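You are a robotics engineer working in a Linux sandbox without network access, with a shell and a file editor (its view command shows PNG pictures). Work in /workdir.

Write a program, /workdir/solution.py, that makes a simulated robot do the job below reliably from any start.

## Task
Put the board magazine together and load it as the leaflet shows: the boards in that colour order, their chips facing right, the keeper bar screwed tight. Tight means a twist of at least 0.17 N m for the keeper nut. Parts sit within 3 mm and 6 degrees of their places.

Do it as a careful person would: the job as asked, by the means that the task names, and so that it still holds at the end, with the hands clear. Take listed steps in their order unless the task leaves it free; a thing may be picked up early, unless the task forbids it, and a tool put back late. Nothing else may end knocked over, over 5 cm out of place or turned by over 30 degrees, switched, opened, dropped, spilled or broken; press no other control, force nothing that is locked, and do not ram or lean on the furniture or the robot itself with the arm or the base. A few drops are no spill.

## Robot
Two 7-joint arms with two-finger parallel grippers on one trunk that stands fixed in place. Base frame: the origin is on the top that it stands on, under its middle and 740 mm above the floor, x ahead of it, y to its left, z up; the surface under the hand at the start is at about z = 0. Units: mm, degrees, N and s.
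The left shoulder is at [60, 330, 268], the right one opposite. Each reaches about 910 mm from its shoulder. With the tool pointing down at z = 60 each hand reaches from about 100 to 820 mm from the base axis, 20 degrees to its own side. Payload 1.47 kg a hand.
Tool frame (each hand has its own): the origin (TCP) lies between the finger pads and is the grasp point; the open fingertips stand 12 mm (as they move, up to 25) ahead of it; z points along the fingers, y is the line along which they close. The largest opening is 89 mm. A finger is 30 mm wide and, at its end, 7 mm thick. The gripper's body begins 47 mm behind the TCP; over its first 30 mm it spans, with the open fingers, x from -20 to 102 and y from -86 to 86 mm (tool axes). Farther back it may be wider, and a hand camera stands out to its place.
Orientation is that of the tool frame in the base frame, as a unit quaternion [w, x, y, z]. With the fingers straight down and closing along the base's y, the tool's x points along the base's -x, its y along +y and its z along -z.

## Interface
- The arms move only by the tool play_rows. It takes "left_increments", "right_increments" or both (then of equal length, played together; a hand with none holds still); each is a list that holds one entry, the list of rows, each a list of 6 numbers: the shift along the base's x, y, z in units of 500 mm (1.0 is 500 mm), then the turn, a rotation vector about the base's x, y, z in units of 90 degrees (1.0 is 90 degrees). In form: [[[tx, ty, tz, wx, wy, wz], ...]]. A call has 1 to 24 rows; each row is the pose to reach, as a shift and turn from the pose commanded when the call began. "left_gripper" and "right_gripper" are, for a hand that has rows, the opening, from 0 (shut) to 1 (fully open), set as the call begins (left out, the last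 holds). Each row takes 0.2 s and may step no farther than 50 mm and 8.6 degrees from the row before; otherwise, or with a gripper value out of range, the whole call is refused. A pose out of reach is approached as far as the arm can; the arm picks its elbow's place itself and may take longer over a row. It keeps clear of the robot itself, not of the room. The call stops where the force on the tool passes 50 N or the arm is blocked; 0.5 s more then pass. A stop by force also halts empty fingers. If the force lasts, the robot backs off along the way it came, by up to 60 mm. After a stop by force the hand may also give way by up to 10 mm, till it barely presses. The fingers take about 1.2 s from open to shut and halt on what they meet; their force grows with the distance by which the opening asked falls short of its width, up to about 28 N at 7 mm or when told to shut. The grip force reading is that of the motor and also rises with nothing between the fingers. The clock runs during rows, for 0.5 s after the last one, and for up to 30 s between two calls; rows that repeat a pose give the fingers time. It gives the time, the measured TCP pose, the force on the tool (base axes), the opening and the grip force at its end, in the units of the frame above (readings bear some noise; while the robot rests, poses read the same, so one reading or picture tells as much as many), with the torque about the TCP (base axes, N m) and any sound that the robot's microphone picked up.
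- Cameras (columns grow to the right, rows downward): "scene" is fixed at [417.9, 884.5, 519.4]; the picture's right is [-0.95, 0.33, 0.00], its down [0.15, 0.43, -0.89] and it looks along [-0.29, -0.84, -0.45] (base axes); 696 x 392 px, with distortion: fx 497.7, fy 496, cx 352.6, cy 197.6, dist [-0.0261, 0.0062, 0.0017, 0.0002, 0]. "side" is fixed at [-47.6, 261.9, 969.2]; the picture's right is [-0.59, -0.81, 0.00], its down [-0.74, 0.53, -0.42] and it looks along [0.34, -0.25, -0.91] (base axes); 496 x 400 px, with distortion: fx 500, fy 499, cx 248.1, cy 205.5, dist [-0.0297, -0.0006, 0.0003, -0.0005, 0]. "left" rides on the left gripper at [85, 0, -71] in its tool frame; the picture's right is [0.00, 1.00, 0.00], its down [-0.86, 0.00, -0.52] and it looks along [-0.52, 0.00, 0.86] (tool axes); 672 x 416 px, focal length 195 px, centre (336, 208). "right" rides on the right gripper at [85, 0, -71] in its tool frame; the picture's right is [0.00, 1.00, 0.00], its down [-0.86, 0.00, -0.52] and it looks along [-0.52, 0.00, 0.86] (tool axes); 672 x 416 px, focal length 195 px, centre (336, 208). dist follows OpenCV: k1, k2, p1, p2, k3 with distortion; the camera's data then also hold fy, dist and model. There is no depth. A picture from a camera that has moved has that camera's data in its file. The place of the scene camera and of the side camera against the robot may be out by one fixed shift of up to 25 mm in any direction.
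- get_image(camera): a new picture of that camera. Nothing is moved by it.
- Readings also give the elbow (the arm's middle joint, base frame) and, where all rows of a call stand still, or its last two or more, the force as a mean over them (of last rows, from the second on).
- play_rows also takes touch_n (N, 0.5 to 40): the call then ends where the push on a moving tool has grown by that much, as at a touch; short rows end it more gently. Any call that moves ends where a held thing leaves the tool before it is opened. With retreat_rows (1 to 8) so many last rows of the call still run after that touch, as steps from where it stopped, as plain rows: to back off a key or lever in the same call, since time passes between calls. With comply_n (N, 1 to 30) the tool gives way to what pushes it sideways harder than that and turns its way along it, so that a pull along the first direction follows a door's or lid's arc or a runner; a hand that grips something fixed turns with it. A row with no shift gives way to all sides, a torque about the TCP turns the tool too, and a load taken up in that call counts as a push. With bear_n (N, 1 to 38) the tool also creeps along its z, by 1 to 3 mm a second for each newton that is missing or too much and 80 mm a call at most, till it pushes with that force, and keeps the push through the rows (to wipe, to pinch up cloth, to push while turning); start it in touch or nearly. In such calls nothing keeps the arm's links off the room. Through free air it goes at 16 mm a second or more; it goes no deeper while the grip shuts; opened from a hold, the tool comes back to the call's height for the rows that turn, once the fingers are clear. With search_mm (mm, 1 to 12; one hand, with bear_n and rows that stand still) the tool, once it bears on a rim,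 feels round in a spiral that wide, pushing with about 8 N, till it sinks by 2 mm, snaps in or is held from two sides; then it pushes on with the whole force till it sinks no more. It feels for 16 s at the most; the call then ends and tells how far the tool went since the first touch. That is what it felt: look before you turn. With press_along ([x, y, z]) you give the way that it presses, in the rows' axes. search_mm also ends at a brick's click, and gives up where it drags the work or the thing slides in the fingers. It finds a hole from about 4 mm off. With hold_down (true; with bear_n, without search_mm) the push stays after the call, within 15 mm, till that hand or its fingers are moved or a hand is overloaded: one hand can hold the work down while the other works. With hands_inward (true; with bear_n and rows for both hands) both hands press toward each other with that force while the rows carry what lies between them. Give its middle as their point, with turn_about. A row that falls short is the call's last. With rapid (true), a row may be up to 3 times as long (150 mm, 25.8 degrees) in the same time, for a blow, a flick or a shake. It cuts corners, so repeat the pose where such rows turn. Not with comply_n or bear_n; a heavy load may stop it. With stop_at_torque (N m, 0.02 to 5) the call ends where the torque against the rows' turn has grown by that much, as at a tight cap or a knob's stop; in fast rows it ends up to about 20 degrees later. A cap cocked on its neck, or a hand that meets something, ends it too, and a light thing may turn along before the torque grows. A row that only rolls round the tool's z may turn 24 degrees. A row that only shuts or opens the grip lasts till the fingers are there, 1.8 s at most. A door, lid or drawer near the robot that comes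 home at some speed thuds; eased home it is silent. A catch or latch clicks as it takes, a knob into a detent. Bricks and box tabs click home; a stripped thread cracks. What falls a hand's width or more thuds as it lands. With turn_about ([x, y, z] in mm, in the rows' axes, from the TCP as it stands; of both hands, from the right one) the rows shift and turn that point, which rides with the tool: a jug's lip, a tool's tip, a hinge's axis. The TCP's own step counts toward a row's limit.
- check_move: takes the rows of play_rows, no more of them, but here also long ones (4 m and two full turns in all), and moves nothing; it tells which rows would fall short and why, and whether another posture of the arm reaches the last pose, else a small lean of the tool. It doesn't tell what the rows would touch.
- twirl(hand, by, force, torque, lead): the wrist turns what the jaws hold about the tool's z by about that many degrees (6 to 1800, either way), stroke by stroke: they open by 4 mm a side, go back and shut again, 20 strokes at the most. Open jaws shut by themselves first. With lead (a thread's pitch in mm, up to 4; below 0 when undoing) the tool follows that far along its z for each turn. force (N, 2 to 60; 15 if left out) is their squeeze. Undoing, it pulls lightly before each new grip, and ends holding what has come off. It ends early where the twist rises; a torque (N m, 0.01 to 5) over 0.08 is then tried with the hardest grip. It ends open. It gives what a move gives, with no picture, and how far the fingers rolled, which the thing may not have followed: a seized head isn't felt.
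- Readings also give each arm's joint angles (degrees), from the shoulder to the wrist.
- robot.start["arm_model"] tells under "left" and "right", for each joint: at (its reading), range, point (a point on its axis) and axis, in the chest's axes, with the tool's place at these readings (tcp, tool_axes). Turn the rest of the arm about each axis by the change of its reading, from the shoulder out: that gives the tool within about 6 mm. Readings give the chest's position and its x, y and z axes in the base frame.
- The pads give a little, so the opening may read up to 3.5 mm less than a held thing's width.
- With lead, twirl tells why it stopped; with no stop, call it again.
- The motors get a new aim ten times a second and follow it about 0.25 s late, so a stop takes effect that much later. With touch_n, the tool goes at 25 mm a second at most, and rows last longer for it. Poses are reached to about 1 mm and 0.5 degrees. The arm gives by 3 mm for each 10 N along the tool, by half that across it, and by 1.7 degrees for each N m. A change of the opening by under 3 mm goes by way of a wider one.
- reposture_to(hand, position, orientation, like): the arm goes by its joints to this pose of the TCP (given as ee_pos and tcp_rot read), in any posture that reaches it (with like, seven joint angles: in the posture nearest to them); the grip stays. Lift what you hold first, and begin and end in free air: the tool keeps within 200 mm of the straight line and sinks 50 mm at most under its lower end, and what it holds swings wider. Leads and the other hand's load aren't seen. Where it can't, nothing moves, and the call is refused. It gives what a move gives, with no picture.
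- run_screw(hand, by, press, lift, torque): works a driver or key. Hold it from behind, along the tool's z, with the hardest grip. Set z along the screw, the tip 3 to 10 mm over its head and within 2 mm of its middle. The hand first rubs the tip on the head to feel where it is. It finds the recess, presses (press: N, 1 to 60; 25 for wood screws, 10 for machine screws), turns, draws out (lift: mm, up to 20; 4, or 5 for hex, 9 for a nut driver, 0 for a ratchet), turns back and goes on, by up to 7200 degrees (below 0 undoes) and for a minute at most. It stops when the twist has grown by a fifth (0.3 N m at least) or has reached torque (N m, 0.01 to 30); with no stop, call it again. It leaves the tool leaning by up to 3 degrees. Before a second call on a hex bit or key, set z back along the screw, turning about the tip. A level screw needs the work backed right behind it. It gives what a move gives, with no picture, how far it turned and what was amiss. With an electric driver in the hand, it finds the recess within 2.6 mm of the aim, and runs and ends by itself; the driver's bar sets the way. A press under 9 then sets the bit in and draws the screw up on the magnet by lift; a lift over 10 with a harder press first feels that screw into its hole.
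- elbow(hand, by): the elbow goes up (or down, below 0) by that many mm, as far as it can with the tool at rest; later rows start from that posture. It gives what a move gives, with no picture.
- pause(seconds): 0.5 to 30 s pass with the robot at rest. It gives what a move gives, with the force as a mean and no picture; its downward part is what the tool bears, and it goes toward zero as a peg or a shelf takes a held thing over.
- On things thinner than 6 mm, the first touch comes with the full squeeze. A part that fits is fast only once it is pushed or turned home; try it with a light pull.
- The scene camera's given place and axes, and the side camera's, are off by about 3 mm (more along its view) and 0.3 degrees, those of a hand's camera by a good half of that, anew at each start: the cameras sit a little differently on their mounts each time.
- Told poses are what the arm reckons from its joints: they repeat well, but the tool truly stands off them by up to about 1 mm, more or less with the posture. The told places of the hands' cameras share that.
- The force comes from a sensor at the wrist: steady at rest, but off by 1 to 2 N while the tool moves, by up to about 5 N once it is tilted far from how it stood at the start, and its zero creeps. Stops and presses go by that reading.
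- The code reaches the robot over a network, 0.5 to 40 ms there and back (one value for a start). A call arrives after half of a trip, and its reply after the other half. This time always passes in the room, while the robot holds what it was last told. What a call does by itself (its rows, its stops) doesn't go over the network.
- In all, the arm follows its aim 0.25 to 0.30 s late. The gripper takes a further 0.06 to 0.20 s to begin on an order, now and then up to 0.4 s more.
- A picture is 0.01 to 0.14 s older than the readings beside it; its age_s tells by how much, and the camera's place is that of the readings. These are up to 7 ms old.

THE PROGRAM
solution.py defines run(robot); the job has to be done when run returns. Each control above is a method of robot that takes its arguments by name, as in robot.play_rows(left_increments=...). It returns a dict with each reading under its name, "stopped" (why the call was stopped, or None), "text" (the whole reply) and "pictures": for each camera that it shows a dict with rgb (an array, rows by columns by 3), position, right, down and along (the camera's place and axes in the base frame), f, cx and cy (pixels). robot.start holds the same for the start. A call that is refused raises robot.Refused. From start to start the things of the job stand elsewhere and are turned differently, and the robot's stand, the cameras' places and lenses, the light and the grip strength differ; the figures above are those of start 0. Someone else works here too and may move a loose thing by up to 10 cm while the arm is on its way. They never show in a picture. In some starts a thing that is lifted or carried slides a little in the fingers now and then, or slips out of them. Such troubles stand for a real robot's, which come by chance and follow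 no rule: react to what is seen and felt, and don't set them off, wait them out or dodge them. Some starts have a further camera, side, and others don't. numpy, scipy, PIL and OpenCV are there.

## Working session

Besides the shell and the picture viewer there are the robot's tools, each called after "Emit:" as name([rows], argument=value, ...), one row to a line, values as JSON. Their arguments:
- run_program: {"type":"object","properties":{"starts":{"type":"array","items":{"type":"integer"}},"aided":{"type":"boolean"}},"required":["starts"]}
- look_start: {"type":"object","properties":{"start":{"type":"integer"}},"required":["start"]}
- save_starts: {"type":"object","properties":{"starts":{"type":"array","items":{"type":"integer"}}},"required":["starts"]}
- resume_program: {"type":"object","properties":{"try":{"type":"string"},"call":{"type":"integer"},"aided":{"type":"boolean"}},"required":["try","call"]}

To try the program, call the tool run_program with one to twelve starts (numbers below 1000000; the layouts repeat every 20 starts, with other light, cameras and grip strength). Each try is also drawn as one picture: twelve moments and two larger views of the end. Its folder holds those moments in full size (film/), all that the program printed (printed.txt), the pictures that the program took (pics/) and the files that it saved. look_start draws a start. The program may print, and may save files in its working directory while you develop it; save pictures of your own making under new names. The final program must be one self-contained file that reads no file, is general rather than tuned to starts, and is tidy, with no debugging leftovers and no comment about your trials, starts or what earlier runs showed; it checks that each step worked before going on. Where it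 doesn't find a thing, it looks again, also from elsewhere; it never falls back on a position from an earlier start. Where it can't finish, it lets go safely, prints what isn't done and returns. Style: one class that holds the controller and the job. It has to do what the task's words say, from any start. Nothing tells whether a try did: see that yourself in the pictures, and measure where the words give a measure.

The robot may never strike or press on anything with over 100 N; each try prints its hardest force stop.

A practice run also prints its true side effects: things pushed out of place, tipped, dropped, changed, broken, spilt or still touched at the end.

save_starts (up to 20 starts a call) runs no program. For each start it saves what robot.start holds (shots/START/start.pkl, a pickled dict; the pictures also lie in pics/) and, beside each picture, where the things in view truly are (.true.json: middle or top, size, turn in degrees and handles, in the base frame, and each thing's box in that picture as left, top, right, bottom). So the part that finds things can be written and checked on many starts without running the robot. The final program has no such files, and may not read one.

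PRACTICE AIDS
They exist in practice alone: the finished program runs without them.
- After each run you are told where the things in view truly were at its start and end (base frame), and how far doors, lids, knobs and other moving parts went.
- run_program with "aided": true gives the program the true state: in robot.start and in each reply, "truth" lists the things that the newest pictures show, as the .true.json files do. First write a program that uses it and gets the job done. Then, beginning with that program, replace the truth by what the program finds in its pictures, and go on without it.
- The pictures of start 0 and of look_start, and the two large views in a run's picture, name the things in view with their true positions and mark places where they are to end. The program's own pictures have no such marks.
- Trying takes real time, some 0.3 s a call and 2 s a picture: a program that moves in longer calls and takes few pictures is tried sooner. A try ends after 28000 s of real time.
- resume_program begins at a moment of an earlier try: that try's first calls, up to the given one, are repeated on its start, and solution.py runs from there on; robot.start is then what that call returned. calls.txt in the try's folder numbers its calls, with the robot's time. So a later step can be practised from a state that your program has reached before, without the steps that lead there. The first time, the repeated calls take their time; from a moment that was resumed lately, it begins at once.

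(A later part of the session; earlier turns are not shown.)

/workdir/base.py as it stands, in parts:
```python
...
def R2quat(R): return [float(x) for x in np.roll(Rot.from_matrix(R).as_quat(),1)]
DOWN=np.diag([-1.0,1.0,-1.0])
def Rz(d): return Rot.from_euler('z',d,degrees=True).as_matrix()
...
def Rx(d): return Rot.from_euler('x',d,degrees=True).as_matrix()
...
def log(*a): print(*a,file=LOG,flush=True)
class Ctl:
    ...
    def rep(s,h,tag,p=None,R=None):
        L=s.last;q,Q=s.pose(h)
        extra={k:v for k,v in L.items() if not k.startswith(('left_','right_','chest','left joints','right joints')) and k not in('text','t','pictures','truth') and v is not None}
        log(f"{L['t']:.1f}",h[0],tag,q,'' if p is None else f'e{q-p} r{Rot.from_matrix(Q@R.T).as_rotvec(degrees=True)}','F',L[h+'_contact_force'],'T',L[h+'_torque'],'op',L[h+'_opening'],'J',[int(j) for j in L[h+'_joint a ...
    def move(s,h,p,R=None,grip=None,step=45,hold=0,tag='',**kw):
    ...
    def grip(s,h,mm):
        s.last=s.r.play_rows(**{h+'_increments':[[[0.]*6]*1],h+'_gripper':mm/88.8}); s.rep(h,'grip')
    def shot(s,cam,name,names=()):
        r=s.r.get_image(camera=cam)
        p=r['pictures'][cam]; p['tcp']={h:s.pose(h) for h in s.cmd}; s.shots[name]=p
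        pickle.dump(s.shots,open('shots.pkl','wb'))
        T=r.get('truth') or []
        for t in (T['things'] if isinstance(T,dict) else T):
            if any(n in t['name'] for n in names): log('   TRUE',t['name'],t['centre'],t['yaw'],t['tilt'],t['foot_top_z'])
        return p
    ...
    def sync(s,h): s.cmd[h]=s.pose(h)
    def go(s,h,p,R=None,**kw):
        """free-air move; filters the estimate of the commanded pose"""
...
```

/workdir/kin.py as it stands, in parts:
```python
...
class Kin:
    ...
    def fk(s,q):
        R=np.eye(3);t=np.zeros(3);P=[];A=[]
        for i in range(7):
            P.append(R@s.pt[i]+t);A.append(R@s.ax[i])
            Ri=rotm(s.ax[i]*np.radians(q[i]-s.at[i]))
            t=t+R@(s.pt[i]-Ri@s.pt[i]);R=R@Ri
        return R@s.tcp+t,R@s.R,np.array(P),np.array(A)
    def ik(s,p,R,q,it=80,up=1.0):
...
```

```bash
cd /workdir && for s in 1 2; do echo == $s; grep -E 'HELD|LOST|   left|stopped' runs/011_start$s/log.txt | grep -v 'pre ' | sed -e 's/finished board//; s/HELD //; s/  */ /g' | cut -c1-150 | awk '/^ left/{printf " |%s", $0; next}{printf "\n%s",$0}' | sed 's/ left//g' | cut -c1-230; done
```

```text
== 1

wall-1g grooved wall tool [ 0.15 1.05 35.71] kit [130. 0. 44.] 90.0 1 op 7.3
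wall-1a grooved wall tool [-0.6 0.4 35.2] kit [-37. 1. 76.] 90.0 0 op 7.3 | [ 0.2 -0.6 0.1]
wall-1b grooved wall tool [-0.45 0.45 35.8 ] kit [-37. 0. 50.] 90.0 0 op 7.3
wall1g grooved wall tool [ 0.5 0.2 36.2] kit [161. 0. 44.] -90.0 1 op 7.3
wall1a grooved wall tool [ 0.15 0.65 36.4 ] kit [36. 0. 76.] -90.0 1 op 7.3 | [ 0.5 -0.8 12. ]
40.2 l search [269.5 120.6 85.9] F [-0.3, 0.4, 0.6] T [-0.12, 0.0, -0.02] op 7.3 J [35, -20, 10, 163, 7, 34, -50] {'stopped': 'stopped in row 2 (left  | [-1.3 0.3 -0.3] | [-1. 0.1 -0.4]
wall1b grooved wall tool [-0.46 0.36 35.8 ] kit [36. 0. 50.] -90.0 1 op 7.3
plate-1g end plate tool [-14.3 0.26 36.34] kit [ -36. -225. 30.] -90.0 0 op 3.8
plate-1a end plate tool [-15.1 1.2 35.5] kit [ 1. -95. 120.] 0.0 0 op 3.8 | [0.1 0.8 0.1]
plate-1b end plate tool [-15.3 1.1 36.4] kit [ 1. -94. 64.] 0.0 0 op 3.8
plate1g end plate tool [14.7 -0.86 36.8 ] kit [-36. 225. 30.] -90.0 0 op 3.8
plate1a end plate tool [14.6 0.74 36.5 ] kit [ 0. 97. 120.] 0.0 0 op 3.8 | [ 0.4 -1.1 4.8] | [ 0.5 -1.1 0.1]
plate1b end plate tool [14.05 0.92 36.95] kit [ 1. 96. 64.] 0.0 0 op 3.8
board0g red tool [ 0.01 -0.89 57.1 ] kit [ 46. 199. 52.] 0.0 0 op 6.6
board0a red tool [-0.28 -2.18 59.51] kit [ 0. 75. 140.] 0.0 1 op 6.6 | [ 0.7 -0.1 2.7] | [2. 0.5 1.9] | [1.8 1. 1.8] | [ 1.8 -1.1 1. ] | [ 1.9 -1. 1. ]
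board0b red tool [ 1.26 -1.12 58.09] kit [ 1. 75. 72.] 0.0 1 op 6.6
board1g blue tool [ 0.2 -0.9 56.7] kit [126. 199. 52.] 0.0 0 op 6.6
board1a blue tool [ 0.4 -2. 56.4] kit [ 0. 53. 142.] 0.0 0 op 6.6 | [0.1 0. 0.3]
board1b blue tool [ 0.19 -1.11 57. ] kit [ 0. 54. 72.] 0.0 0 op 6.6
board2g blue tool [-0.01 -0.9 56.7 ] kit [ 46. 279. 52.] 0.0 0 op 7.3
board2a blue tool [-0.49 -2.2 59.8 ] kit [ 1. 31. 139.] 0.0 1 op 6.6 | [ 1.1 -0.5 60. ] | [ 0. 0.7 55.3] | [-0.2 1.1 55.5] | [-5.2 -2.9 50.7] | [-5.5 -2.8 50.6] | [-4.2 -4.1 46.9]
board2b blue tool [-10.79 -0.83 53.9 ] kit [ 8. 29. 122.] 2.0 19 op 7.3
board3g green tool [-0. -1.83 56.59] kit [126. 278. 52.] 0.0 1 op 7.3
board3a green tool [ 0.3 -1.56 61.01] kit [ 0. 9. 138.] 0.0 0 op 6.6 | [ 1. -1.4 67.6] | [-0.7 -1.2 64.1] | [-0.9 -0.5 64.2] | [ 0.3 -1.6 61.3] | [ 0.5 -1.6 61.5] | [-2.8 -3.4 55. ]
board3b green tool [-4.41 -0.87 57.72] kit [ 3. 7. 126.] 0.0 8 op 7.3
board4g green tool [ 0.21 -0.46 57.4 ] kit [ 46. -201. 52.] 0.0 0 op 6.6
board4a green tool [-0.7 0.34 60.4 ] kit [ 1. -11. 139.] 0.0 2 op 7.3 | [ 0.2 1.6 64.5] | [-0.6 -1.6 59.4] | [-0.3 -2. 59.4] | [-0.4 -0.6 57.1] | [-0.1 -1.1 57.2] | [ 1.5 -3.3 54.9]
board4b green tool [-8.17 -0.17 57.33] kit [ 10. -14. 127.] -3.0 12 op 7.3
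board5g red tool [-1.32 -0.92 56.79] kit [ 127. -201. 52.] 0.0 0 op 6.6
board5a red tool [-1.46 -1.93 56.6 ] kit [ 2. -34. 146.] 0.0 2 op 6.6 | [-0.8 1. 67. ] | [ 0.4 0.1 63.3] | [ 0.9 -0.6 63.6] | [ 1.7 -2.7 61.3] | [ 1.1 -3.6 61.3] | [ 2. -3.6 59. ]
board5b red tool [-13.72 -0.31 43.61] kit [ 15. -37. 144.] -1.0 26 op 6.6
board6g green tool [-0.7 -0.9 57. ] kit [ 47. -281. 52.] 0.0 0 op 6.6
board6a green tool [-1.3 0.1 59.9] kit [ 2. -55. 139.] 0.0 2 op 7.3 | [ 0.8 0.5 60.5] | [ 0.3 1.8 58. ] | [ 0.6 1.5 58. ] | [-0.4 1. 54.7] | [-1.5 0.6 54.7] | [-0.5 1.2 53.3]
board6b green tool [-6.15 -1.75 57.29] kit [ 6. -55. 125.] 2.0 9 op 6.6
board7g blue tool [-1.02 -1.38 57.1 ] kit [ 127. -281. 52.] 0.0 1 op 6.6
609.0 r [ 359.8 -159.6 235.4] e[-0.2 0.4 0.4] r[-0.11 0.11 -0.11] F [0.2, 0.1, 0.1] T [-0.02, 0.03, -0.01] op 0.0 J [40, -24, -9, 139, -4, 65, -146] {
LOST
barg keeper bar tool [-0.28 0.46 21.04] kit [88. 0. 20.] -90.0 0 op 23.1
bara keeper bar tool [-0.11 0.37 20.5 ] kit [ 0. 0. 154.] -90.0 0 op 23.1 | [ 0.76 -0.5 20.02]
634.5 l search [240.5 120. 150.9] F [0.9, -1.3, 1.6] T [0.29, 0.14, -0.12] op 23.1 J [63, -24, -21, 151, 2, 62, -47] {'stopped': 'stopped in row 2 (le | [1.06 0. 9.62] | [ 1.36 -0.2 9.42]
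641.0 l search [240.8 119.3 140.7] F [0.5, -1.1, 0.6] T [0.22, 0.11, -0.03] op 23.1 J [63, -22, -20, 151, 1, 61, -45] {'stopped': 'stopped in row 2 (l | [ 1.36 -0.7 -0.58] | [ 1.56 -0.9 -0.58]
barb keeper bar tool [-0.2 -0.19 20.34] kit [ 2. 0. 121.] -90.0 2 op 23.1
== 2

wall-1g grooved wall tool [-0.55 0.55 35.5 ] kit [130. 0. 44.] 90.0 1 op 7.2
wall-1a grooved wall tool [-0.25 -0.15 35.9 ] kit [-37. 0. 76.] 90.0 0 op 7.2 | [ 0.4 -0.6 12.2]
21.8 l search [196.9 69.5 85.6] F [0.2, -0.2, -0.5] T [0.01, 0.01, 0.01] op 7.2 J [48, -20, 15, 163, 8, 36, -33] {'stopped': 'stopped in row 2 (left h | [-0.3 0.1 0.1] | [ 0. -0.1 0.1]
wall-1b grooved wall tool [-0.85 0.55 35.59] kit [-37. 0. 50.] 90.0 0 op 7.2
wall1g grooved wall tool [-0.1 0.1 36.1] kit [161. 0. 44.] -90.0 1 op 7.2
wall1a grooved wall tool [-0.4 -0.6 36.4] kit [37. 0. 76.] -90.0 0 op 7.2 | [ 0.3 -0.6 0.1]
wall1b grooved wall tool [-0.7 -0. 36.2] kit [37. 0. 50.] -90.0 0 op 7.2
plate-1g end plate tool [-14.75 0.48 36.72] kit [ -36. -225. 30.] -90.0 1 op 4.0
plate-1a end plate tool [-14.67 -0.23 36.87] kit [ 0. -96. 120.] 0.0 0 op 4.0 | [0.2 0.4 0. ]
plate-1b end plate tool [-14.53 0.19 36.73] kit [ 0. -95. 64.] 0.0 0 op 4.0
plate1g end plate tool [14.6 0.07 36.8 ] kit [-36. 225. 30.] -90.0 0 op 4.0
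plate1a end plate tool [14.6 -0.48 36.5 ] kit [ 0. 95. 121.] 0.0 0 op 4.0 | [ 0.1 0.1 -0.1]
plate1b end plate tool [14.7 0.2 36.7] kit [ 0. 96. 64.] 0.0 0 op 4.0
board0g red tool [ 0.11 -1.3 57.4 ] kit [ 46. 199. 52.] 0.0 0 op 7.2
board0a red tool [-0.89 -2.5 60.1 ] kit [ 1. 75. 139.] 0.0 1 op 6.8 | [ 0.2 -0.2 3. ] | [ 0.7 -0.3 2.8] | [1.3 1.9 2.2] | [1.1 1.9 2.1] | [-0.6 0.9 1.1]
board0b red tool [ 1. -1.42 58.51] kit [-1. 76. 72.] 1.0 0 op 7.2
board1g blue tool [ 0.18 -1.91 57.1 ] kit [126. 198. 52.] 0.0 1 op 7.2
board1a blue tool [-0.49 -1.1 56.4 ] kit [ 0. 54. 142.] 0.0 0 op 6.8 | [ 0. -0.2 0.6]
board1b blue tool [-0.59 -1.8 56.7 ] kit [ 1. 53. 73.] 0.0 0 op 6.8
board2g blue tool [ 0.11 -1.5 57. ] kit [ 46. 278. 52.] 0.0 0 op 6.8
board2a blue tool [-0.01 -2.32 60.1 ] kit [ 0. 31. 139.] 0.0 1 op 7.2 | [ 1. -0.6 3.3] | [3. 2.1 2.8] | [3.5 1.6 3. ] | [1.4 1.5 1.7] | [0.9 1.6 1.7] | [1.4 3.7 1. ]
board2b blue tool [ 0.64 -2.53 58.06] kit [ 1. 33. 72.] 0.0 2 op 7.2
board3g green tool [-0.02 -1.83 56.89] kit [126. 278. 52.] 0.0 1 op 7.2
board3a green tool [-0.59 -0.88 57.3 ] kit [ 1. 10. 142.] 0.0 0 op 6.8 | [ 0.6 -0.4 -0.1]
board3b green tool [-0.29 -1.6 56.8 ] kit [ 1. 9. 72.] 0.0 0 op 6.8
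board4g green tool [ 0.5 -0.96 57.01] kit [ 46. -201. 52.] 0.0 1 op 6.8
board4a green tool [-0.34 -0.6 59.7 ] kit [ 1. -12. 139.] 0.0 1 op 7.2 | [ 1.1 1.2 60.3] | [-0.9 0.5 56.7] | [-1.2 0.2 56.7] | [ 0.1 -0.2 53.6] | [ 0.8 -1.6 53.7] | [-1.3 -1.1 51.4]
board4b green tool [-8.41 -1.95 56.46] kit [ 8. -14. 124.] -2.0 14 op 6.8
board5g red tool [ 0. -1.11 56.9 ] kit [ 126. -201. 52.] 0.0 1 op 7.2
board5a red tool [-0.79 -1.72 56.8 ] kit [ 1. -35. 142.] 0.0 0 op 6.8 | [ 0.6 0.9 38.6] | [ 0.2 2.7 37.1] | [ 0. 2.6 37.4] | [ 0.1 0.5 36.6] | [ 0. 0.4 36.6] | [-0.4 -0.5 36.4]
board5b red tool [ 0.04 -1.18 57.29] kit [ -1. -34. 108.] 1.0 1 op 7.2
board6g green tool [-0.1 -0.87 56.7 ] kit [ 46. -281. 52.] 0.0 1 op 7.2
board6a green tool [-0.88 -0.6 60.4 ] kit [ 1. -56. 138.] 0.0 2 op 7.2 | [-0.4 0.4 4.1] | [0.1 0.9 3.9] | [-2.6 0.7 3.3] | [-2.9 0.4 3.4] | [-1.6 -2. 2.5]
board6b green tool [-0.35 -0.59 59.2 ] kit [ -1. -57. 72.] -1.0 2 op 7.2
board7g blue tool [-0.31 -0.8 56.7 ] kit [ 126. -281. 52.] 0.0 1 op 7.2
board7a blue tool [-0.98 -1.12 59.3 ] kit [ 1. -78. 139.] 0.0 2 op 6.8 | [ 0.6 1.4 59.9] | [-0.1 2.3 56.5] | [ 0. 2.4 56.4] | [-0.2 2.3 53.8] | [-0.9 2.6 53.8] | [-1.7 2.6 51.2]
board7b blue tool [-8.81 -2.42 56.05] kit [ 8. -76. 124.] 2.0 14 op 7.2
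barg keeper bar tool [ 0.59 -0.22 20.86] kit [88. 0. 20.] -90.0 0 op 23.2
bara keeper bar tool [ 0.42 0.12 21.16] kit [ 0. -1. 155.] -89.0 1 op 23.2 | [ 0.86 -0.2 25.42]
607.7 l search [245.2 71. 160. ] F [0.3, -0.2, 0.9] T [-0.07, -0.1, 0.17] op 22.0 J [66, -16, -18, 144, 6, 62, -43] {'stopped': 'stopped in row 2 (lef | [ 5.76 1. 18.72] | [ 6.56 0.9 18.02] | [ 9.96 1.6 14.92] | [ 9.56 1.7 15.22]
637.1 l search [245.4 69.5 157.5] F [-1.7, 0.0, 1.4] T [0.03, -0.04, 0.2] op 22.0 J [64, -14, -16, 142, 7, 63, -44] {'stopped': 'stopped in row 2 (lef | [ 5.96 -0.5 16.22]
barb keeper bar tool [-0.96 0.59 17.39] kit [ 6. 1. 141.] -87.0 16 op 22.0
```

```bash
cd /workdir && grep -B8 -A3 LOST runs/011_start1/log.txt | cut -c1-420; for s in 3 4; do echo == $s; grep -E 'HELD|LOST|   left' runs/011_start$s/log.txt | grep -v 'pre ' | sed -e 's/finished board//; s/HELD //; s/  */ /g' | cut -c1-150 | awk '/^ left/{printf " |%s", $0; next}{printf "\n%s",$0}' | sed 's/ left//g' | cut -c1-130 | grep -v '^board.b'; done
```

```text
601.7 r  [ 359.9 -160.6  199.7] e[-0.1 -0.6 -0.3] r[-0.11  0.11 -0.11] F [0.0, 0.0, -0.2] T [-0.02, 0.0, -0.01] op 25.9 J [40, -22, -9, 143, -4, 58, -146] 
602.9 r  [ 360.  -159.9  134.4] e[ 0.   0.1 -0.6] r[-0.23  0.11 -0.11] F [0.1, 0.1, 0.3] T [-0.02, 0.01, 0.0] op 25.9 J [40, -16, -10, 150, -4, 46, -147] 
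HELD board7pre blue finished board tool [-1.17 -4.77 82.42] kit [ 127. -285.   52.] 0.0 6 op 25.9
604.7 r  [ 360.1 -159.5  109.1] e[0.1 0.5 0.1] r[-0.04  0.08 -0.08] F [0.1, 0.2, 0.1] T [-0.03, 0.02, 0.0] op 25.9 J [40, -12, -11, 151, -3, 40, -147] 
606.1 r grip [ 360.1 -159.5  109.1]  F [0.4, 0.1, 0.3] T [-0.02, 0.05, 0.0] op 6.6 J [40, -12, -11, 151, -3, 40, -147] 
HELD board7g blue finished board tool [-1.02 -1.38 57.1 ] kit [ 127. -281.   52.] 0.0 1 op 6.6
607.2 r  [ 359.8 -159.6  139.3] e[-0.2  0.4  0.3] r[-0.04  0.08 -0.08] F [0.2, -0.4, -0.7] T [0.05, 0.03, -0.01] op 6.6 J [40, -16, -10, 149, -4, 47, -146] 
609.0 r  [ 359.8 -159.6  235.4] e[-0.2  0.4  0.4] r[-0.11  0.11 -0.11] F [0.2, 0.1, 0.1] T [-0.02, 0.03, -0.01] op 0.0 J [40, -24, -9, 139, -4, 65, -146] {'stopped': 'stopped in row 4 (right hand): the held thing left the tool; the commanded pose is now the measured one', 'stopped in row 4 (right hand)': 'the held thing left the tool; the commanded pose is now the measured one'}
LOST
611.8 r  [ 359.3 -159.2  295.8] e[-0.5  0.4  0.4] r[-0.   -0.11  0.11] F [0.4, -0.4, -0.2] T [0.04, 0.06, 0.0] op 0.0 J [40, -26, -8, 130, -4, 75, -146] 
   TRUE grooved wall [272.0, 120.0, 50.0] -90.0 0 [14.0, 86.0]
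   TRUE grooved wall [198.0, 120.0, 50.0] 90.0 1 [14.0, 86.0]
== 3

wall-1g grooved wall tool [-0.7 -0.2 36.1] kit [131. 0. 44.] 90.0 1 op 7.3
wall-1a grooved wall tool [-0.9 0.2 35.7] kit [-37. 0. 76.] 90.0 0 op 7.3 | [ 0.4 -0.3 -0.2]
wall-1b grooved wall tool [-0.85 0.55 35.9 ] kit [-37. 0. 50.] 90.0 0 op 7.3
wall1g grooved wall tool [-0.45 0.05 36. ] kit [161. 0. 44.] -90.0 1 op 7.3
wall1a grooved wall tool [-0.86 -0.16 42.7 ] kit [37. 1. 70.] -90.0 0 op 7.3 | [ 0.1 -0.3 6.5] | [-1.3 1.4 5.2] | [-1. 1.3 5.1] | 
wall1b grooved wall tool [-0.99 -0.19 38.41] kit [36. 0. 50.] -90.0 2 op 7.3
plate-1g end plate tool [-14.56 0.17 36.64] kit [ -36. -225. 30.] -90.0 1 op 4.0
plate-1a end plate tool [-13.09 -1.15 36.2 ] kit [ -1. -97. 120.] 0.0 0 op 4.0 | [0. 1. 9.3] | [0.1 1. 1.2]
plate-1b end plate tool [-13.22 -1.57 36.92] kit [ -1. -96. 65.] 0.0 0 op 4.0
plate1g end plate tool [14.75 0.07 36.16] kit [-36. 225. 30.] -90.0 0 op 4.0
plate1a end plate tool [17. -1.4 35.8] kit [ -2. 94. 120.] 0.0 0 op 4.0 | [0.5 0.5 0.8]
plate1b end plate tool [16.62 -0.87 35.8 ] kit [-1. 95. 65.] 0.0 0 op 4.0
board0g red tool [ 0.3 -1.2 57.3] kit [ 46. 199. 52.] 0.0 0 op 7.3
board0a red tool [-0.96 -1.76 60.21] kit [ 1. 75. 139.] 0.0 1 op 6.8 | [ 1.1 -1.5 59.4] | [-1.8 -4.4 54.2] | [-1.6 -5.4 53.9] | [-
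board1g blue tool [-0.43 -1.21 57.4 ] kit [126. 199. 52.] 0.0 0 op 7.3
board1a blue tool [-1. -0.1 57.3] kit [ 1. 55. 142.] 0.0 1 op 6.8 | [ 0.6 -0.8 64.6] | [ 1.2 -2.5 61.7] | [ 0.7 -2.4 61.7] | [ 1.4
board2g blue tool [-0.21 -1.41 56.8 ] kit [ 46. 279. 52.] 0.0 0 op 6.8
board2a blue tool [-1.45 -2.05 63.5 ] kit [ 2. 32. 135.] 0.0 1 op 6.8 | [ 1.2 -0.4 63.6] | [ 0.2 1.2 58.6] | [ 0.4 1.5 58.6] | [ 2
board3g green tool [ 0.2 -0.49 57.1 ] kit [126. 279. 52.] 0.0 0 op 6.8
board3a green tool [-0.9 -0.69 57.2 ] kit [ 1. 10. 142.] 0.0 0 op 6.8 | [ 0.9 -0.5 57.5] | [-1.5 -1.7 52.1] | [-0.6 -3.3 51.9] | [
board4g green tool [-0.38 -1.59 57.1 ] kit [ 47. -202. 52.] 0.0 1 op 7.3
board4a green tool [-1.08 -1.48 60.91] kit [ 2. -12. 138.] 0.0 2 op 7.3 | [ 0.5 0.6 61.1] | [-0.9 1.4 55.1] | [-1. 1.4 55.1] | [-0
board5g red tool [-1. -1.98 56.9 ] kit [ 127. -202. 52.] 0.0 1 op 7.3
LOST
board6g green tool [-0.9 -2.5 57. ] kit [ 47. -282. 52.] 0.0 1 op 6.8
board6a green tool [-1.43 -1.62 61.69] kit [ 2. -57. 137.] 0.0 2 op 7.3 | [-0. 0. 5.] | [0.3 0.5 4.6] | [-1. -0.5 3.6] | [-2.2 -0.
board7g blue tool [-0.91 -2.54 56.38] kit [ 127. -282. 52.] 0.0 1 op 6.8
board7a blue tool [-2.2 -1.6 60.5] kit [ 2. -79. 138.] 0.0 2 op 7.3 | [ 1. 1.5 60.3] | [ 1.3 2.5 53.6] | [ 1.8 2.2 53.6] | [-3.6 -
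barg keeper bar tool [-0.31 -0.12 20.98] kit [88. 0. 20.] -90.0 0 op 23.1
bara keeper bar tool [-0.33 -0.18 20.44] kit [ 1. 0. 154.] -89.0 4 op 23.1 | [ 0.76 -1. 27.52] | [-2.14 1.3 24.42] | [-1.04 1.3 23
barb keeper bar tool [-0.67 -0.24 17.06] kit [ 8. 0. 136.] -87.0 13 op 22.0
== 4

wall-1g grooved wall tool [-0. 0.2 35.9] kit [130. 0. 44.] 90.0 0 op 7.3
wall-1a grooved wall tool [-0.5 -0.3 35.9] kit [-37. 1. 76.] 90.0 0 op 7.3 | [ 0.3 -0.8 12.2] | [-0.8 -0.3 -0.9] | [-0.7 -0.3 -0.9
wall-1b grooved wall tool [ 0.34 -0.05 35. ] kit [-37. 0. 50.] 90.0 0 op 7.3
wall1g grooved wall tool [ 0.1 0.1 36.4] kit [161. 0. 44.] -90.0 1 op 7.3
wall1a grooved wall tool [ 0.55 -0.25 36.8 ] kit [37. 0. 76.] -90.0 0 op 7.3 | [-0.1 -0.6 11.9] | [-0.9 2.3 4.5] | [-0.7 2.3 4.4] 
wall1b grooved wall tool [-0.41 -0.2 35.51] kit [37. 0. 50.] -90.0 0 op 7.3
plate-1g end plate tool [-14.4 0.67 37.04] kit [ -36. -225. 30.] -90.0 0 op 4.0
LOST
plate1g end plate tool [14.9 0.32 35.7 ] kit [-36. 225. 30.] -90.0 0 op 4.0
LOST
board0g red tool [-0.21 -1.01 56.9 ] kit [ 46. 199. 52.] 0.0 0 op 6.9
board0a red tool [-0.78 -1.4 60. ] kit [ 1. 76. 139.] 0.0 1 op 6.9 | [ 1.3 -0.8 59.1] | [ 2.2 -2.8 52. ] | [ 2.2 -3.3 52. ] | [-3.
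board1g blue tool [-0.09 -1.03 57.5 ] kit [126. 199. 52.] 0.0 0 op 6.9
board1a blue tool [-0.58 -1.33 57.7 ] kit [ 0. 54. 142.] 0.0 0 op 6.9 | [ 0.8 -0.8 56.5] | [ 0.8 0.7 50. ] | [-0.1 0.6 50.1] | [ 7
board2g blue tool [-0.19 -1.2 56.9 ] kit [ 46. 279. 52.] 0.0 0 op 6.9
board2a blue tool [-0.38 -2.8 59.8 ] kit [ 0. 31. 139.] 0.0 2 op 7.3 | [ 0.9 -0.8 67. ] | [-1.1 -2.8 65.1] | [-1.5 -1.7 65.4] | [-
board3g green tool [ 0.5 -2.01 57.1 ] kit [126. 278. 52.] 0.0 0 op 6.9
board3a green tool [ 0.5 -1.11 57. ] kit [ 0. 10. 142.] 0.0 0 op 6.9 | [ 0.3 -0.8 63.1] | [ 2. -0.1 61. ] | [ 1.9 -0.1 61. ] | [ 3
board4g green tool [-0.2 -0.9 57. ] kit [ 46. -202. 52.] 0.0 0 op 7.3
board4a green tool [-1.4 -0.5 59.5] kit [ 1. -12. 139.] 0.0 1 op 6.9 | [ 0.5 1.4 66.7] | [ 4.8 -1.8 57.5] | [ 4.8 -1.2 57.2] | [ 4
board5g red tool [-0.43 -1.21 56.7 ] kit [ 126. -201. 52.] 0.0 0 op 6.9
board5a red tool [-0.07 -0.8 56.6 ] kit [ 0. -34. 142.] 0.0 0 op 6.9 | [ 1.1 0.5 66.8] | [ 9.4 -1.2 57.1] | [ 9.3 -0.3 56.6] | [ 9
board6g green tool [ 0.12 -0.78 57.7 ] kit [ 46. -281. 52.] 0.0 0 op 6.9
board6a green tool [-0.45 -1.28 60.7 ] kit [ 1. -57. 139.] 0.0 1 op 6.9 | [ 1.3 1.2 66.3] | [ 0.2 2.6 57.1] | [-0.8 2.5 57.9] | [-
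board7g blue tool [-0.03 -1.5 56.7 ] kit [ 126. -281. 52.] 0.0 0 op 7.3
board7a blue tool [-0.52 -1.3 59.4 ] kit [ 1. -79. 139.] 0.0 1 op 6.9 | [ 1.4 0.9 57.3] | [0.4 0.7 2.3] | [0.5 0.9 2.2] | [-1.4 -0
barg keeper bar tool [ 0.49 -0.19 21.29] kit [88. 0. 20.] -90.0 0 op 23.1
bara keeper bar tool [-0.33 0.15 21.18] kit [ 0. 0. 153.] -90.0 0 op 23.1 | [ 0.26 -0.3 0.22]
barb keeper bar tool [-0.27 0.13 21.28] kit [ 0. 0. 121.] -90.0 0 op 23.1
```

```bash
cd /workdir && cut -c1-330 runs/011_start4/log.txt | sed -n 20,66p | grep -v TRUE | sed 's/  */ /g' | cut -c1-300; echo; grep -B4 -A1 LOST runs/011_start3/log.txt | cut -c1-300; sed -n 14,24p runs/011_start3/log.txt | cut -c1-200; tail -n +1 runs/011_start3/calls.txt | head -3
```

```text
HELD wall-1b grooved wall tool [ 0.34 -0.05 35. ] kit [-37. 0. 50.] 90.0 0 op 7.3
26.6 l grip [196.4 120. 84.9] F [0.1, 0.2, 0.3] T [-0.03, 0.02, 0.02] op 15.5 J [44, -31, 16, 170, 11, 40, -40] 
27.7 l [196.7 120.5 153.6] e[ 0.3 0.5 -1.3] r[-0.08 -0.08 0.16] F [0.1, 0.0, -0.1] T [0.0, 0.03, 0.0] op 15.5 J [44, -42, 13, 164, 9, 57, -40] 
29.6 l [394.3 119.3 149.9] e[ 0.3 -0.7 -0.1] r[ 0.16 -0. -0.08] F [0.2, 0.1, 0.0] T [-0.01, 0.04, 0.01] op 19.5 J [31, -8, 1, 139, 0, 48, -57] 
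30.8 l [393.3 119.4 96.9] e[-0.7 -0.6 -0.1] r[ 0.08 -0. -0.04] F [0.0, 0.0, 0.3] T [0.0, 0.01, 0.01] op 19.5 J [31, -1, 1, 142, 0, 38, -57] 
HELD wall1pre grooved wall tool [-0.45 -0.7 52.9 ] kit [160. 0. 44.] -90.0 4 op 19.5
32.1 l [394.7 120.1 96.8] e[-0.07 0.3 -0.17] r[ 0.05 -0. -0.03] F [0.1, 0.0, 0.0] T [-0.01, 0.03, 0.01] op 10.6 J [31, -1, 1, 142, 0, 38, -57] 
33.5 l [394.5 120.1 80.3] e[-0.27 0.3 0.33] r[ 0.05 -0. -0.03] F [0.3, 0.1, 0.1] T [-0.02, 0.06, 0.0] op 10.6 J [30, 0, 1, 143, 0, 35, -57] 
34.6 l grip [395. 120. 80.4] F [1.9, -0.1, 0.0] T [0.03, -0.09, 0.08] op 7.3 J [30, 0, 1, 143, 0, 35, -57] 
HELD wall1g grooved wall tool [ 0.1 0.1 36.4] kit [161. 0. 44.] -90.0 1 op 7.3
35.8 l [393.9 119.6 139.7] e[-0.87 -0.2 -0.27] r[ 0.22 0.16 -0.11] F [0.0, -0.1, -0.9] T [0.0, 0.02, -0.01] op 7.3 J [30, -6, 1, 140, 0, 46, -57] 
37.3 l [270.3 120.2 139.3] e[-0.5 0.2 -0.7] r[ 0.14 0.08 -0.11] F [0.2, 0.0, -0.7] T [-0.01, 0.03, 0.0] op 7.3 J [37, -27, 8, 158, 4, 49, -48] 
38.2 l [270.8 120.6 112.8] e[0. 0.6 0.4] r[-0.08 0.08 -0.08] F [0.1, 0.0, -0.6] T [0.0, 0.02, 0.0] op 7.3 J [36, -23, 8, 160, 5, 43, -49] 
HELD wall1a grooved wall tool [ 0.55 -0.25 36.8 ] kit [37. 0. 76.] -90.0 0 op 7.3
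39.2 l [270.7 120.3 103.7] e[-0.1 0.3 0.3] r[-0.08 0.08 -0.08] F [0.1, 0.1, -0.6] T [-0.02, 0.02, 0.01] op 7.3 J [36, -22, 8, 161, 5, 41, -49] 
41.7 l bear [270.7 119.4 98.3] F [-0.2, 2.1, 7.1] T [0.18, 0.04, 0.0] op 7.3 J [36, -21, 9, 161, 4, 39, -48] 
 left [-0.1 -0.6 11.9]
46.5 l search [269.9 122.3 90.9] F [-0.1, 0.6, 0.2] T [0.06, 0.04, 0.02] op 7.3 J [37, -21, 7, 164, 6, 35, -50] {'stopped': 'stopped in row 2 (left hand): it sank and bears again, or is held from two sides; the commanded pose is now the measured one', 'the left tool went since the first touch': [-1.
 left [-0.9 2.3 4.5]
48.0 l bear [270.1 122.3 90.8] F [-1.3, 2.0, 5.2] T [0.13, 0.14, 0.03] op 7.3 J [37, -21, 7, 164, 6, 35, -50] 
 left [-0.7 2.3 4.4]
51.2 l search [270.4 121. 85.5] F [-0.7, 0.6, 1.0] T [-0.11, 0.08, 0.08] op 7.3 J [37, -20, 7, 164, 6, 34, -50] {'stopped': 'stopped in row 2 (left hand): it sank and bears again, or is held from two sides; the commanded pose is now the measured one', 'the left tool went since the first touch': [0.3
 left [-0.4 1. -0.9]
52.6 l bear [270.5 120.9 85.5] F [-1.7, 2.2, 5.6] T [-0.08, 0.15, 0.05] op 7.3 J [37, -20, 7, 163, 6, 34, -50] 
 left [-0.3 0.9 -0.9]
HELD wall1b grooved wall tool [-0.41 -0.2 35.51] kit [37. 0. 50.] -90.0 0 op 7.3
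54.1 l grip [270.5 121. 85.4] F [0.2, 0.3, 0.3] T [-0.04, 0.04, -0.01] op 15.5 J [37, -20, 7, 163, 6, 34, -50] 
55.3 l [270.1 121.5 153. ] e[-0.4 0.5 -2.4] r[ 0.24 -0.25 -0.16] F [0.2, 0.1, -0.1] T [-0.01, 0.05, 0.0] op 15.5 J [37, -31, 7, 158, 5, 50, -50] 
56.4 l [270.4 120.7 230. ] e[ 0.3 -0.8 0. ] r[ 0. 0.16 -0. ] F [0.3, 0.3, 0.0] T [-0.06, 0.05, -0.01] op 15.5 J [37, -36, 6, 149, 5, 65, -50] 
59.5 l [300.4 520.5 329.6] e[ 0.4 0.5 -0.4] r[0.11 0.11 0. ] F [0.1, 0.1, 0.2] T [-0.03, 0.03, 0.0] op 15.5 J [48, -68, -44, 125, -43, 109, -167] 
right every row is in reach
62.7 r [197.6 -90.6 216.9] e[-0.4 -0.1 0.4] r[-0.16 0.16 -0. ] F [0.2, -0.1, 0.1] T [0.02, 0.03, 0.01] op 16.5 J [45, -40, 12, 152, 8, 67, -38] 
64.0 r [197.7 -91. 87.1] e[-0.3 -0.5 0.6] r[-0.16 0.32 0.16] F [0.2, -0.2, 0.1] T [0.03, 0.03, 0.0] op 16.5 J [45, -24, 16, 165, 11, 38, -38] 
HELD plate-1pre end plate tool [-13.84 0.58 57.14] kit [ -36. -225. 30.] -90.0 0 op 16.5
65.6 r [197.8 -90.5 65.9] e[-0.2 0. -0.6] r[-0.14 0.27 0.14] F [0.2, -0.1, -0.1] T [0.02, 0.03, 0.0] op 16.5 J [45, -19, 17, 166, 11, 32, -37] 
66.9 r grip [197.5 -90.5 67. ] F [0.2, -0.2, 0.1] T [0.03, 0.02, 0.0] op 4.0 J [45, -20, 17, 166, 11, 33, -37] 
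HELD plate-1g end plate tool [-14.4 0.67 37.04] kit [ -36. -225. 30.] -90.0 0 op 4.0
67.9 r [198. -90.2 107. ] e[0. 0.3 0.5] r[0.11 0.03 0.14] F [0.2, -0.1, 0.1] T [0.04, 0.02, -0.01] op 0.0 J [45, -28, 15, 164, 11, 43, -38] 
68.8 r [198.6 -89.8 127.8] e[ 0.6 0.7 -88.7] r[0.16 0. 0.16] F [0.0, -0.2, -0.2] T [0.01, 0.01, 0.0] op 0.0 J [45, -31, 15, 162, 10, 48, -38] {'stopped': 'stopped in row 2 (right hand): the held thing left the tool; the commanded pose is now the measured one', 'stopped in row 2 (right hand)': 'the h
LOST
71.4 r [198.3 -90.9 187.1] e[-0.3 -1.1 -0.7] r[-0.08 0.08 -0.16] F [0.3, -0.2, 0.1] T [0.03, 0.04, 0.0] op 0.0 J [45, -38, 13, 156, 9, 61, -38] 

546.1 r grip [ 360.  -179.9  108.9]  F [-0.4, 0.2, 0.2] T [-0.01, -0.06, -0.01] op 7.3 J [64, -18, -38, 153, -17, 42, -140] 
HELD board5g red finished board tool [-1.   -1.98 56.9 ] kit [ 127. -202.   52.] 0.0 1 op 7.3
547.1 r  [ 360.5 -180.   138.9] e[ 0.5  0.  -0.1] r[-0.15 -0.   -0.08] F [-0.3, 0.0, 0.0] T [-0.01, -0.02, -0.02] op 0.0 J [63, -22, -36, 151, -17, 49, -139] 
548.1 r  [ 362.2 -179.8  168.3] e[  2.2   0.2 -66.7] r[ 0.23 -0.46 -0.34] F [-0.1, -0.9, 0.2] T [0.11, -0.01, -0.02] op 0.0 J [61, -26, -34, 148, -17, 54, -138] {'stopped': 'stopped in row 3 (right hand): the held thing left the tool; the commanded pose is now the measured one', 'stopped in row 3 (r
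LOST
550.8 r  [ 360.6 -180.2  226. ] e[-1.6 -0.4 -2.3] r[-0.11  0.11  0.11] F [-0.6, 0.1, 0.3] T [-0.02, -0.07, -0.02] op 0.0 J [61, -30, -30, 142, -16, 65, -138] 
17.6 l bear [197.6  19.   85.9]  F [-1.6, 3.3, 8.1] T [0.17, 0.08, -0.03] op 7.3 J [41, -10, 25, 153, 7, 36, -29] 
   left [ 0.4 -0.3 -0.2]
HELD wall-1b grooved wall tool [-0.85  0.55 35.9 ] kit [-37.   0.  50.] 90.0 0 op 7.3
19.7 l grip [197.6  19.   85.9]  F [0.0, 0.5, -0.1] T [-0.07, 0.01, 0.01] op 15.6 J [41, -10, 25, 153, 7, 36, -29] 
20.8 l  [197.3  19.1 152.9] e[-0.3  0.1 -3. ] r[-0.41 -0.08  0.  ] F [0.0, 0.0, 0.0] T [0.01, 0.01, 0.0] op 15.6 J [42, -21, 23, 149, 10, 50, -32] 
22.6 l  [394.4  19.9 149.8] e[ 0.4 -0.1 -0.2] r[-0.08  0.08  0.16] F [-0.1, 0.1, -0.8] T [-0.02, -0.01, 0.01] op 19.6 J [30, 3, 12, 127, 0, 50, -46] 
23.8 l  [393.4  19.5  96.9] e[-0.6 -0.5 -0.1] r[-0.12 -0.04 -0.08] F [0.3, 0.1, -0.3] T [-0.01, 0.04, 0.0] op 19.6 J [30, 8, 12, 130, -2, 41, -45] 
HELD wall1pre grooved wall tool [-0.65  0.4  52.9 ] kit [159.   0.  44.] -90.0 7 op 19.6
25.4 l  [394.2  19.9  96.8] e[-0.6   0.07 -0.17] r[-0.08 -0.03 -0.05] F [0.2, -0.1, -0.5] T [0.02, 0.03, 0.0] op 10.8 J [30, 8, 12, 130, -2, 41, -45] 
26.8 l  [394.3  20.6  79.8] e[-0.5   0.77 -0.17] r[ 0.08  0.14 -0.05] F [-0.1, 0.1, 0.0] T [-0.01, 0.0, 0.01] op 10.8 J [30, 10, 12, 130, -3, 38, -44] 
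28.0 l grip [395.   19.6  80. ]  F [1.3, 0.3, 0.2] T [-0.05, -0.15, -0.03] op 7.3 J [30, 11, 12, 130, -3, 38, -44] 
1 1.8 s play_rows
2 5.0 s play_rows
3 6.1 s play_rows
```

```bash
cd /workdir
python3 - <<'EOF'
import pickle,cv2,numpy as np
ims=[]
for s in (1,3,4):
    S=pickle.load(open(f'runs/011_start{s}/shots.pkl','rb'))
    for k in S:
        if k.startswith('lost'):
            im=np.ascontiguousarray(S[k]['rgb'][:,:,::-1]); cv2.putText(im,f'{s} {k}',(3,15),0,0.55,(0,255,255),1); ims.append(im)
cv2.imwrite('v/a.png',np.vstack([np.hstack(ims[:2]),np.hstack(ims[2:4])]))
EOF
grep -A16 LOST runs/011_start3/log.txt | grep TRUE | grep red;  grep -A16 LOST runs/011_start4/log.txt | grep 'TRUE end'
```

```text
   TRUE red finished board [219.0, 54.0, 62.0] -92.0 38 [24.0, 100.0]
   TRUE red finished board [358.0, -214.0, 25.0] 0.0 90 [20.0, 30.0]
   TRUE end plate [198.0, 345.0, 30.0] -90.0 0 [8.0, 52.0]
   TRUE end plate [198.0, -104.0, 30.0] -90.0 0 [8.0, 52.0]
   TRUE end plate [198.0, 342.0, 35.0] -90.0 6 [8.0, 62.0]
   TRUE end plate [198.0, -104.0, 30.0] -90.0 0 [8.0, 52.0]
```

View /workdir/v/a.png

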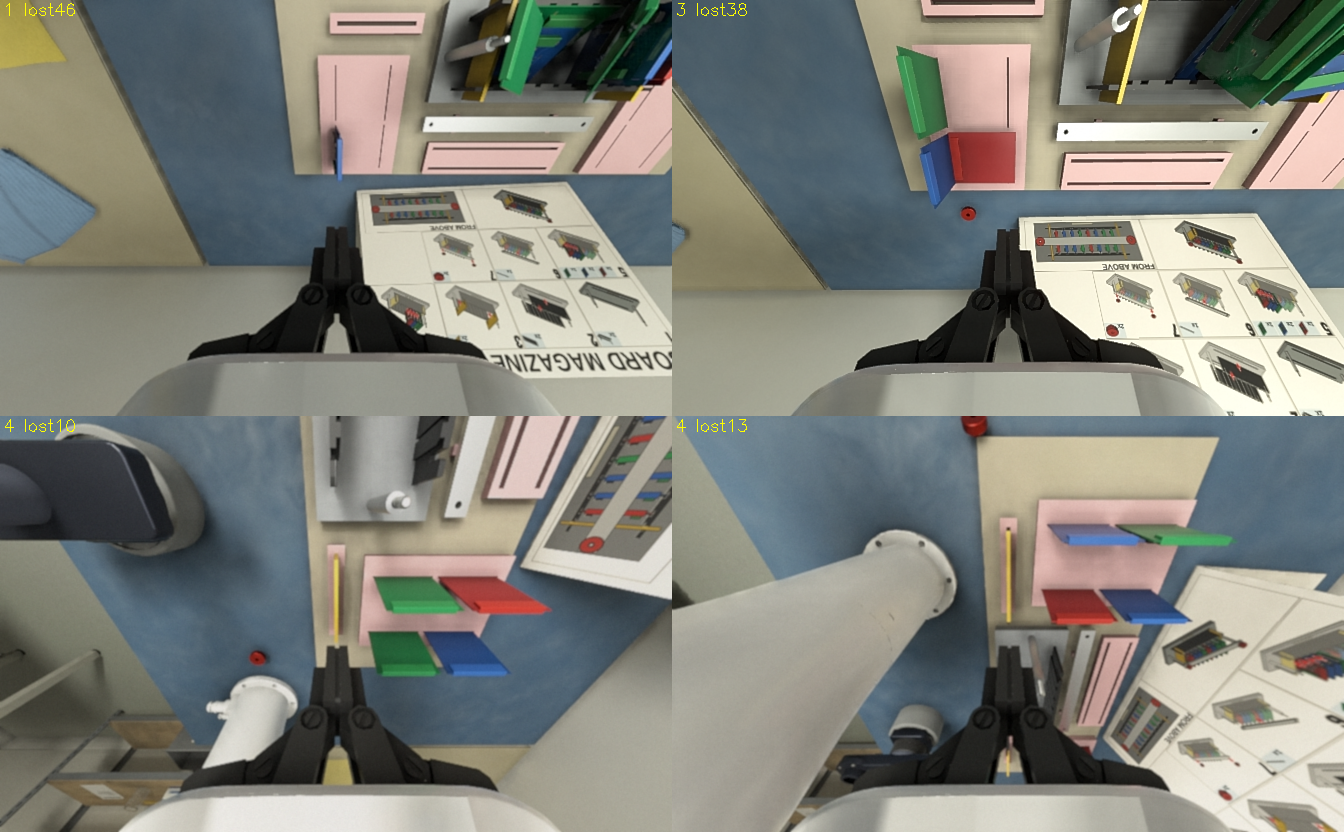

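```bash
cd /workdir && python3 - <<'EOF'
import pickle,numpy as np
from kin import *
from base import DOWN,Rx,Ry,Rz
st=pickle.load(open('shots/0/start.pkl','rb'))
print(st['arm_model']['left']['range'])
k=Kin(st,'left')
for roll in (90,-90,0,180):
    R=Rx(-90)@Rz(roll)@DOWN
    for p in ([330,60,220],[330,-40,220],[400,60,250]):
        q,e,r,P=k.ik(np.array(p,float),R,[0,-30,0,140,0,60,0],it=150)
        print(roll,p,q.round(),round(e,1),round(r,1),P[3].round(),P[5].round())
print(st['left_joint angles'],k.fk(np.array(st['left_joint angles']))[2:])
print(k.fk(np.zeros(7)))
EOF
```

```text
[[-175.0, 175.0], [-116.0, 118.0], [-175.0, 175.0], [-3.0, 181.0], [-175.0, 175.0], [-95.0, 178.0], [-175.0, 175.0]]
90 [330, 60, 220] [  25.   -6.  -19.  161.   94.   86. -155.] 0.0 0.0 [ 83. 339. 565.] [298. 307. 289.]
90 [330, -40, 220] [ 172.  -39. -149.  145.  -72.  -72.   -5.] 0.4 0.0 [280. 334. 469.] [323. 207. 144.]
90 [400, 60, 250] [  78.   -1.  -73.  148.   93.   87. -148.] 0.0 0.0 [111. 331. 561.] [359. 307. 314.]
-90 [330, 60, 220] [  7.  -6.  -1. 161.  95.  87.  25.] 0.0 0.0 [ 82. 329. 565.] [297. 307. 289.]
-90 [330, -40, 220] [ 19.  -1.   9. 155. 115.  78.  24.] 0.0 0.0 [102. 308. 562.] [299. 207. 290.]
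-90 [400, 60, 250] [  7.  -0.  -2. 148.  94.  88.  32.] 0.0 0.0 [111. 326. 561.] [359. 307. 314.]
0 [330, 60, 220] [ 172.  -33. -168.  149.  -88.  -84.  -92.] 0.0 0.0 [262. 348. 487.] [327. 307. 144.]
0 [330, -40, 220] [ 22.  34.   2. 144. -66. -88. -88.] 0.0 0.0 [250. 251. 483.] [333. 207. 144.]
0 [400, 60, 250] [ 172.  -33. -168.  134.  -90.  -83.  -76.] 0.1 0.0 [261. 347. 487.] [419. 307. 176.]
180 [330, 60, 220] [ 19.  -6. -13. 161.  95.  86. -65.] 0.0 0.0 [ 83. 335. 565.] [298. 307. 289.]
180 [330, -40, 220] [ 45.  -1. -17. 155. 115.  78. -66.] 0.0 0.0 [103. 310. 562.] [299. 207. 290.]
180 [400, 60, 250] [ 32.  -0. -28. 148.  94.  87. -58.] 0.0 0.0 [111. 327. 561.] [359. 307. 314.]
[78.2, -27.0, -55.4, 124.6, -23.2, 73.1, -147.1] (array([[ 60.  , 330.2 , 268.1 ],
       [ 60.  , 330.2 , 268.1 ],
       [ 32.83, 460.44, 529.19],
       [ 80.52, 443.21, 542.77],
       [388.96, 278.6 , 510.31],
       [388.96, 278.6 , 510.31],
       [452.53, 237.42, 413.04]]), array([[ 0.  ,  0.  , -1.  ],
       [ 0.98,  0.2 ,  0.  ],
       [ 0.09, -0.44, -0.89],
       [ 0.41,  0.83, -0.37],
       [-0.8 ,  0.52,  0.29],
       [ 0.55,  0.84,  0.  ],
       [ 0.  , -0.  ,  1.  ]]))
(array([ -40.98,  330.13, 1150.44]), array([[-1., -0.,  0.],
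       [ 0., -1.,  0.],
       [ 0.,  0.,  1.]]), array([[  60.  ,  330.2 ,  268.1 ],
       [  60.  ,  330.2 ,  268.1 ],
       [  59.99,  330.24,  561.14],
       [ 112.49,  330.15,  561.15],
       [  35.05,  330.21,  903.62],
       [  35.05,  330.21,  903.62],
       [ -41.  ,  330.17, 1000.64]]), array([[ 0.,  0., -1.],
       [-0.,  1.,  0.],
       [-0.,  0., -1.],
       [ 0.,  1.,  0.],
       [-0., -0., -1.],
       [ 0.,  1., -0.],
       [-0., -0., -1.]]))
```

```bash
cd /workdir && cat > job.py <<'EOF'
def run(robot):
    c=Ctl(robot)
    O=np.array([234,120,0.])
    N=['red']
    def rp(h,p,R,like):
        try:
            c.last=robot.reposture_to(hand=h,position=[float(x) for x in p],orientation=R2quat(R),like=like); c.sync(h); c.rep(h,'reposture',np.array(p),R)
        except robot.Refused as e: log('REFUSED',e)
    h='right'
    c.go(h,O+[126,-200,200],DOWN,grip=26/88.8)
    c.go(h,O+[126,-200,109]); c.grip(h,0); c.shot(h,'own0',N)
    c.go(h,O+[126,-200,260]); c.go(h,[330,-60,300]); c.shot(h,'own1',N)
    up=Rx(-90)@Rz(90)@DOWN; dn=Rx(-90)@Rz(-90)@DOWN
    rp('left',[330,10,240],up,[25,-6,-19,161,94,86,-155]); c.shot('left','plain',N)
    c.go(h,[330,-60,300],Rz(-90)@DOWN); c.go('left',[330,60,240]); c.shot('left','edge',N)
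    c.go('left',[330,60,330]); c.shot('left','g7')
    c.go(h,[330,-60,300],Rz(-135)@DOWN); c.go('left',[330,30,240]); c.shot('left','obl',N)
    c.go(h,[330,-60,300],Rz(-180)@DOWN); c.go('left',[330,10,240]); c.shot('left','chips',N)
    c.go('left',[330,60,330]); c.shot('left','gside'); c.go('left',[330,60,420]); c.shot('left','gside2')
    c.go(h,[330,-60,300],Rz(-90)@DOWN);c.go(h,[330,-60,300],DOWN)
    rp('left',[330,10,235],dn,[7,-6,-1,161,95,87,25]); c.shot('left','dn',N)
    log(robot.check_move(left_increments=[[[0,-55/500,0,0,0,0]]])['text'])
    c.grip('left',84)
    c.go('left',[330,-45,235]); c.shot('left','dn2',N); c.shot('scene','sc')
    c.grip('left',0); c.shot('left','dn3',N)
    c.grip('right',16); c.go('right',[330,-60,380]); c.shot('left','dn4',N); c.shot('right','top',N)
    for op in (30,60,88.8):
        c.go('right',[330,-200,330],Rz(-90)@DOWN); c.grip('right',op); c.shot('scene',f'sc{op}')
    c.go('right',[300,-450,330],DOWN)
    rp('left',[360,-120,200],Rz(90)@DOWN,[40,0,0,130,0,50,-30]); c.shot('left','flatheld',N)
    c.go('left',[360,-120,60]); c.move('left',[360,-120,35],touch_n=5,hold=1); c.shot('left','laid0',N)
    c.grip('left',84); c.go('left',[360,-120,150]); c.shot('left','laid',N)
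    c.go('left',[300,200,300])
    for op in (0,30,60,88.8):
        c.go('right',[330,-60,300],Rz(-90)@DOWN); c.grip('right',op)
        if op==0: rp('left',[330,60,330],up,[25,-6,-19,161,94,86,-155])
        c.shot('left',f'g{op}')
EOF
cat base.py job.py > solution.py
```

```text
(no output)
```

Emit:
run_program(starts=[0], aided=true)

```text
start 0: the program ran to its end; ended at 80 s after 71 calls; force stops 0; side effects: none; picture: runs/012_start0/film.png
truly, at the start (base frame, mm): grooved wall middle [394.0, 120.0, 44.0], turned -90.0 degrees; grooved wall middle [366.0, 120.0, 44.0], turned 90.0 degrees; green finished board middle [360.0, 396.0, 52.0], turned 0.0 degrees; green finished board middle [280.0, -84.0, 52.0], turned 0.0 degrees; blue finished board middle [360.0, -164.0, 52.0], turned 0.0 degrees; red finished board middle [280.0, 316.0, 52.0], turned 0.0 degrees; green finished board middle [280.0, -164.0, 52.0], turned 0.0 degrees; blue finished board middle [280.0, 396.0, 52.0], turned 0.0 degrees; blue finished board middle [360.0, 316.0, 52.0], turned 0.0 degrees; red finished board middle [360.0, -84.0, 52.0], turned 0.0 degrees; end plate middle [198.0, 345.0, 30.0], turned -90.0 degrees; end plate middle [198.0, -105.0, 30.0], turned -90.0 degrees; keeper bar middle [322.0, 120.0, 20.0], turned -90.0 degrees; keeper nut middle [55.0, 450.0, 7.0], turned 145.0 degrees; keeper nut middle [100.0, -4.0, 7.0], turned 68.0 degrees; board magazine leaflet middle [528.0, 108.0, 133.0], turned -90.0 degrees
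truly, at the end (base frame, mm): grooved wall middle [394.0, 120.0, 44.0], turned -90.0 degrees; grooved wall middle [366.0, 120.0, 44.0], turned 90.0 degrees; green finished board middle [360.0, 396.0, 52.0], turned 0.0 degrees; green finished board middle [280.0, -84.0, 52.0], turned 0.0 degrees; blue finished board middle [360.0, -165.0, 52.0], turned 0.0 degrees; red finished board middle [280.0, 316.0, 52.0], turned 0.0 degrees; green finished board middle [280.0, -164.0, 52.0], turned 0.0 degrees; blue finished board middle [280.0, 396.0, 52.0], turned 0.0 degrees; blue finished board middle [360.0, 316.0, 52.0], turned 0.0 degrees; red finished board middle [361.0, -116.0, 25.0], turned -180.0 degrees; end plate middle [198.0, 345.0, 30.0], turned -90.0 degrees; end plate middle [198.0, -105.0, 30.0], turned -90.0 degrees; keeper bar middle [322.0, 120.0, 20.0], turned -90.0 degrees; keeper nut middle [55.0, 450.0, 7.0], turned 145.0 degrees; keeper nut middle [100.0, -4.0, 7.0], turned 68.0 degrees; board magazine leaflet middle [528.0, 108.0, 133.0], turned -90.0 degrees
```

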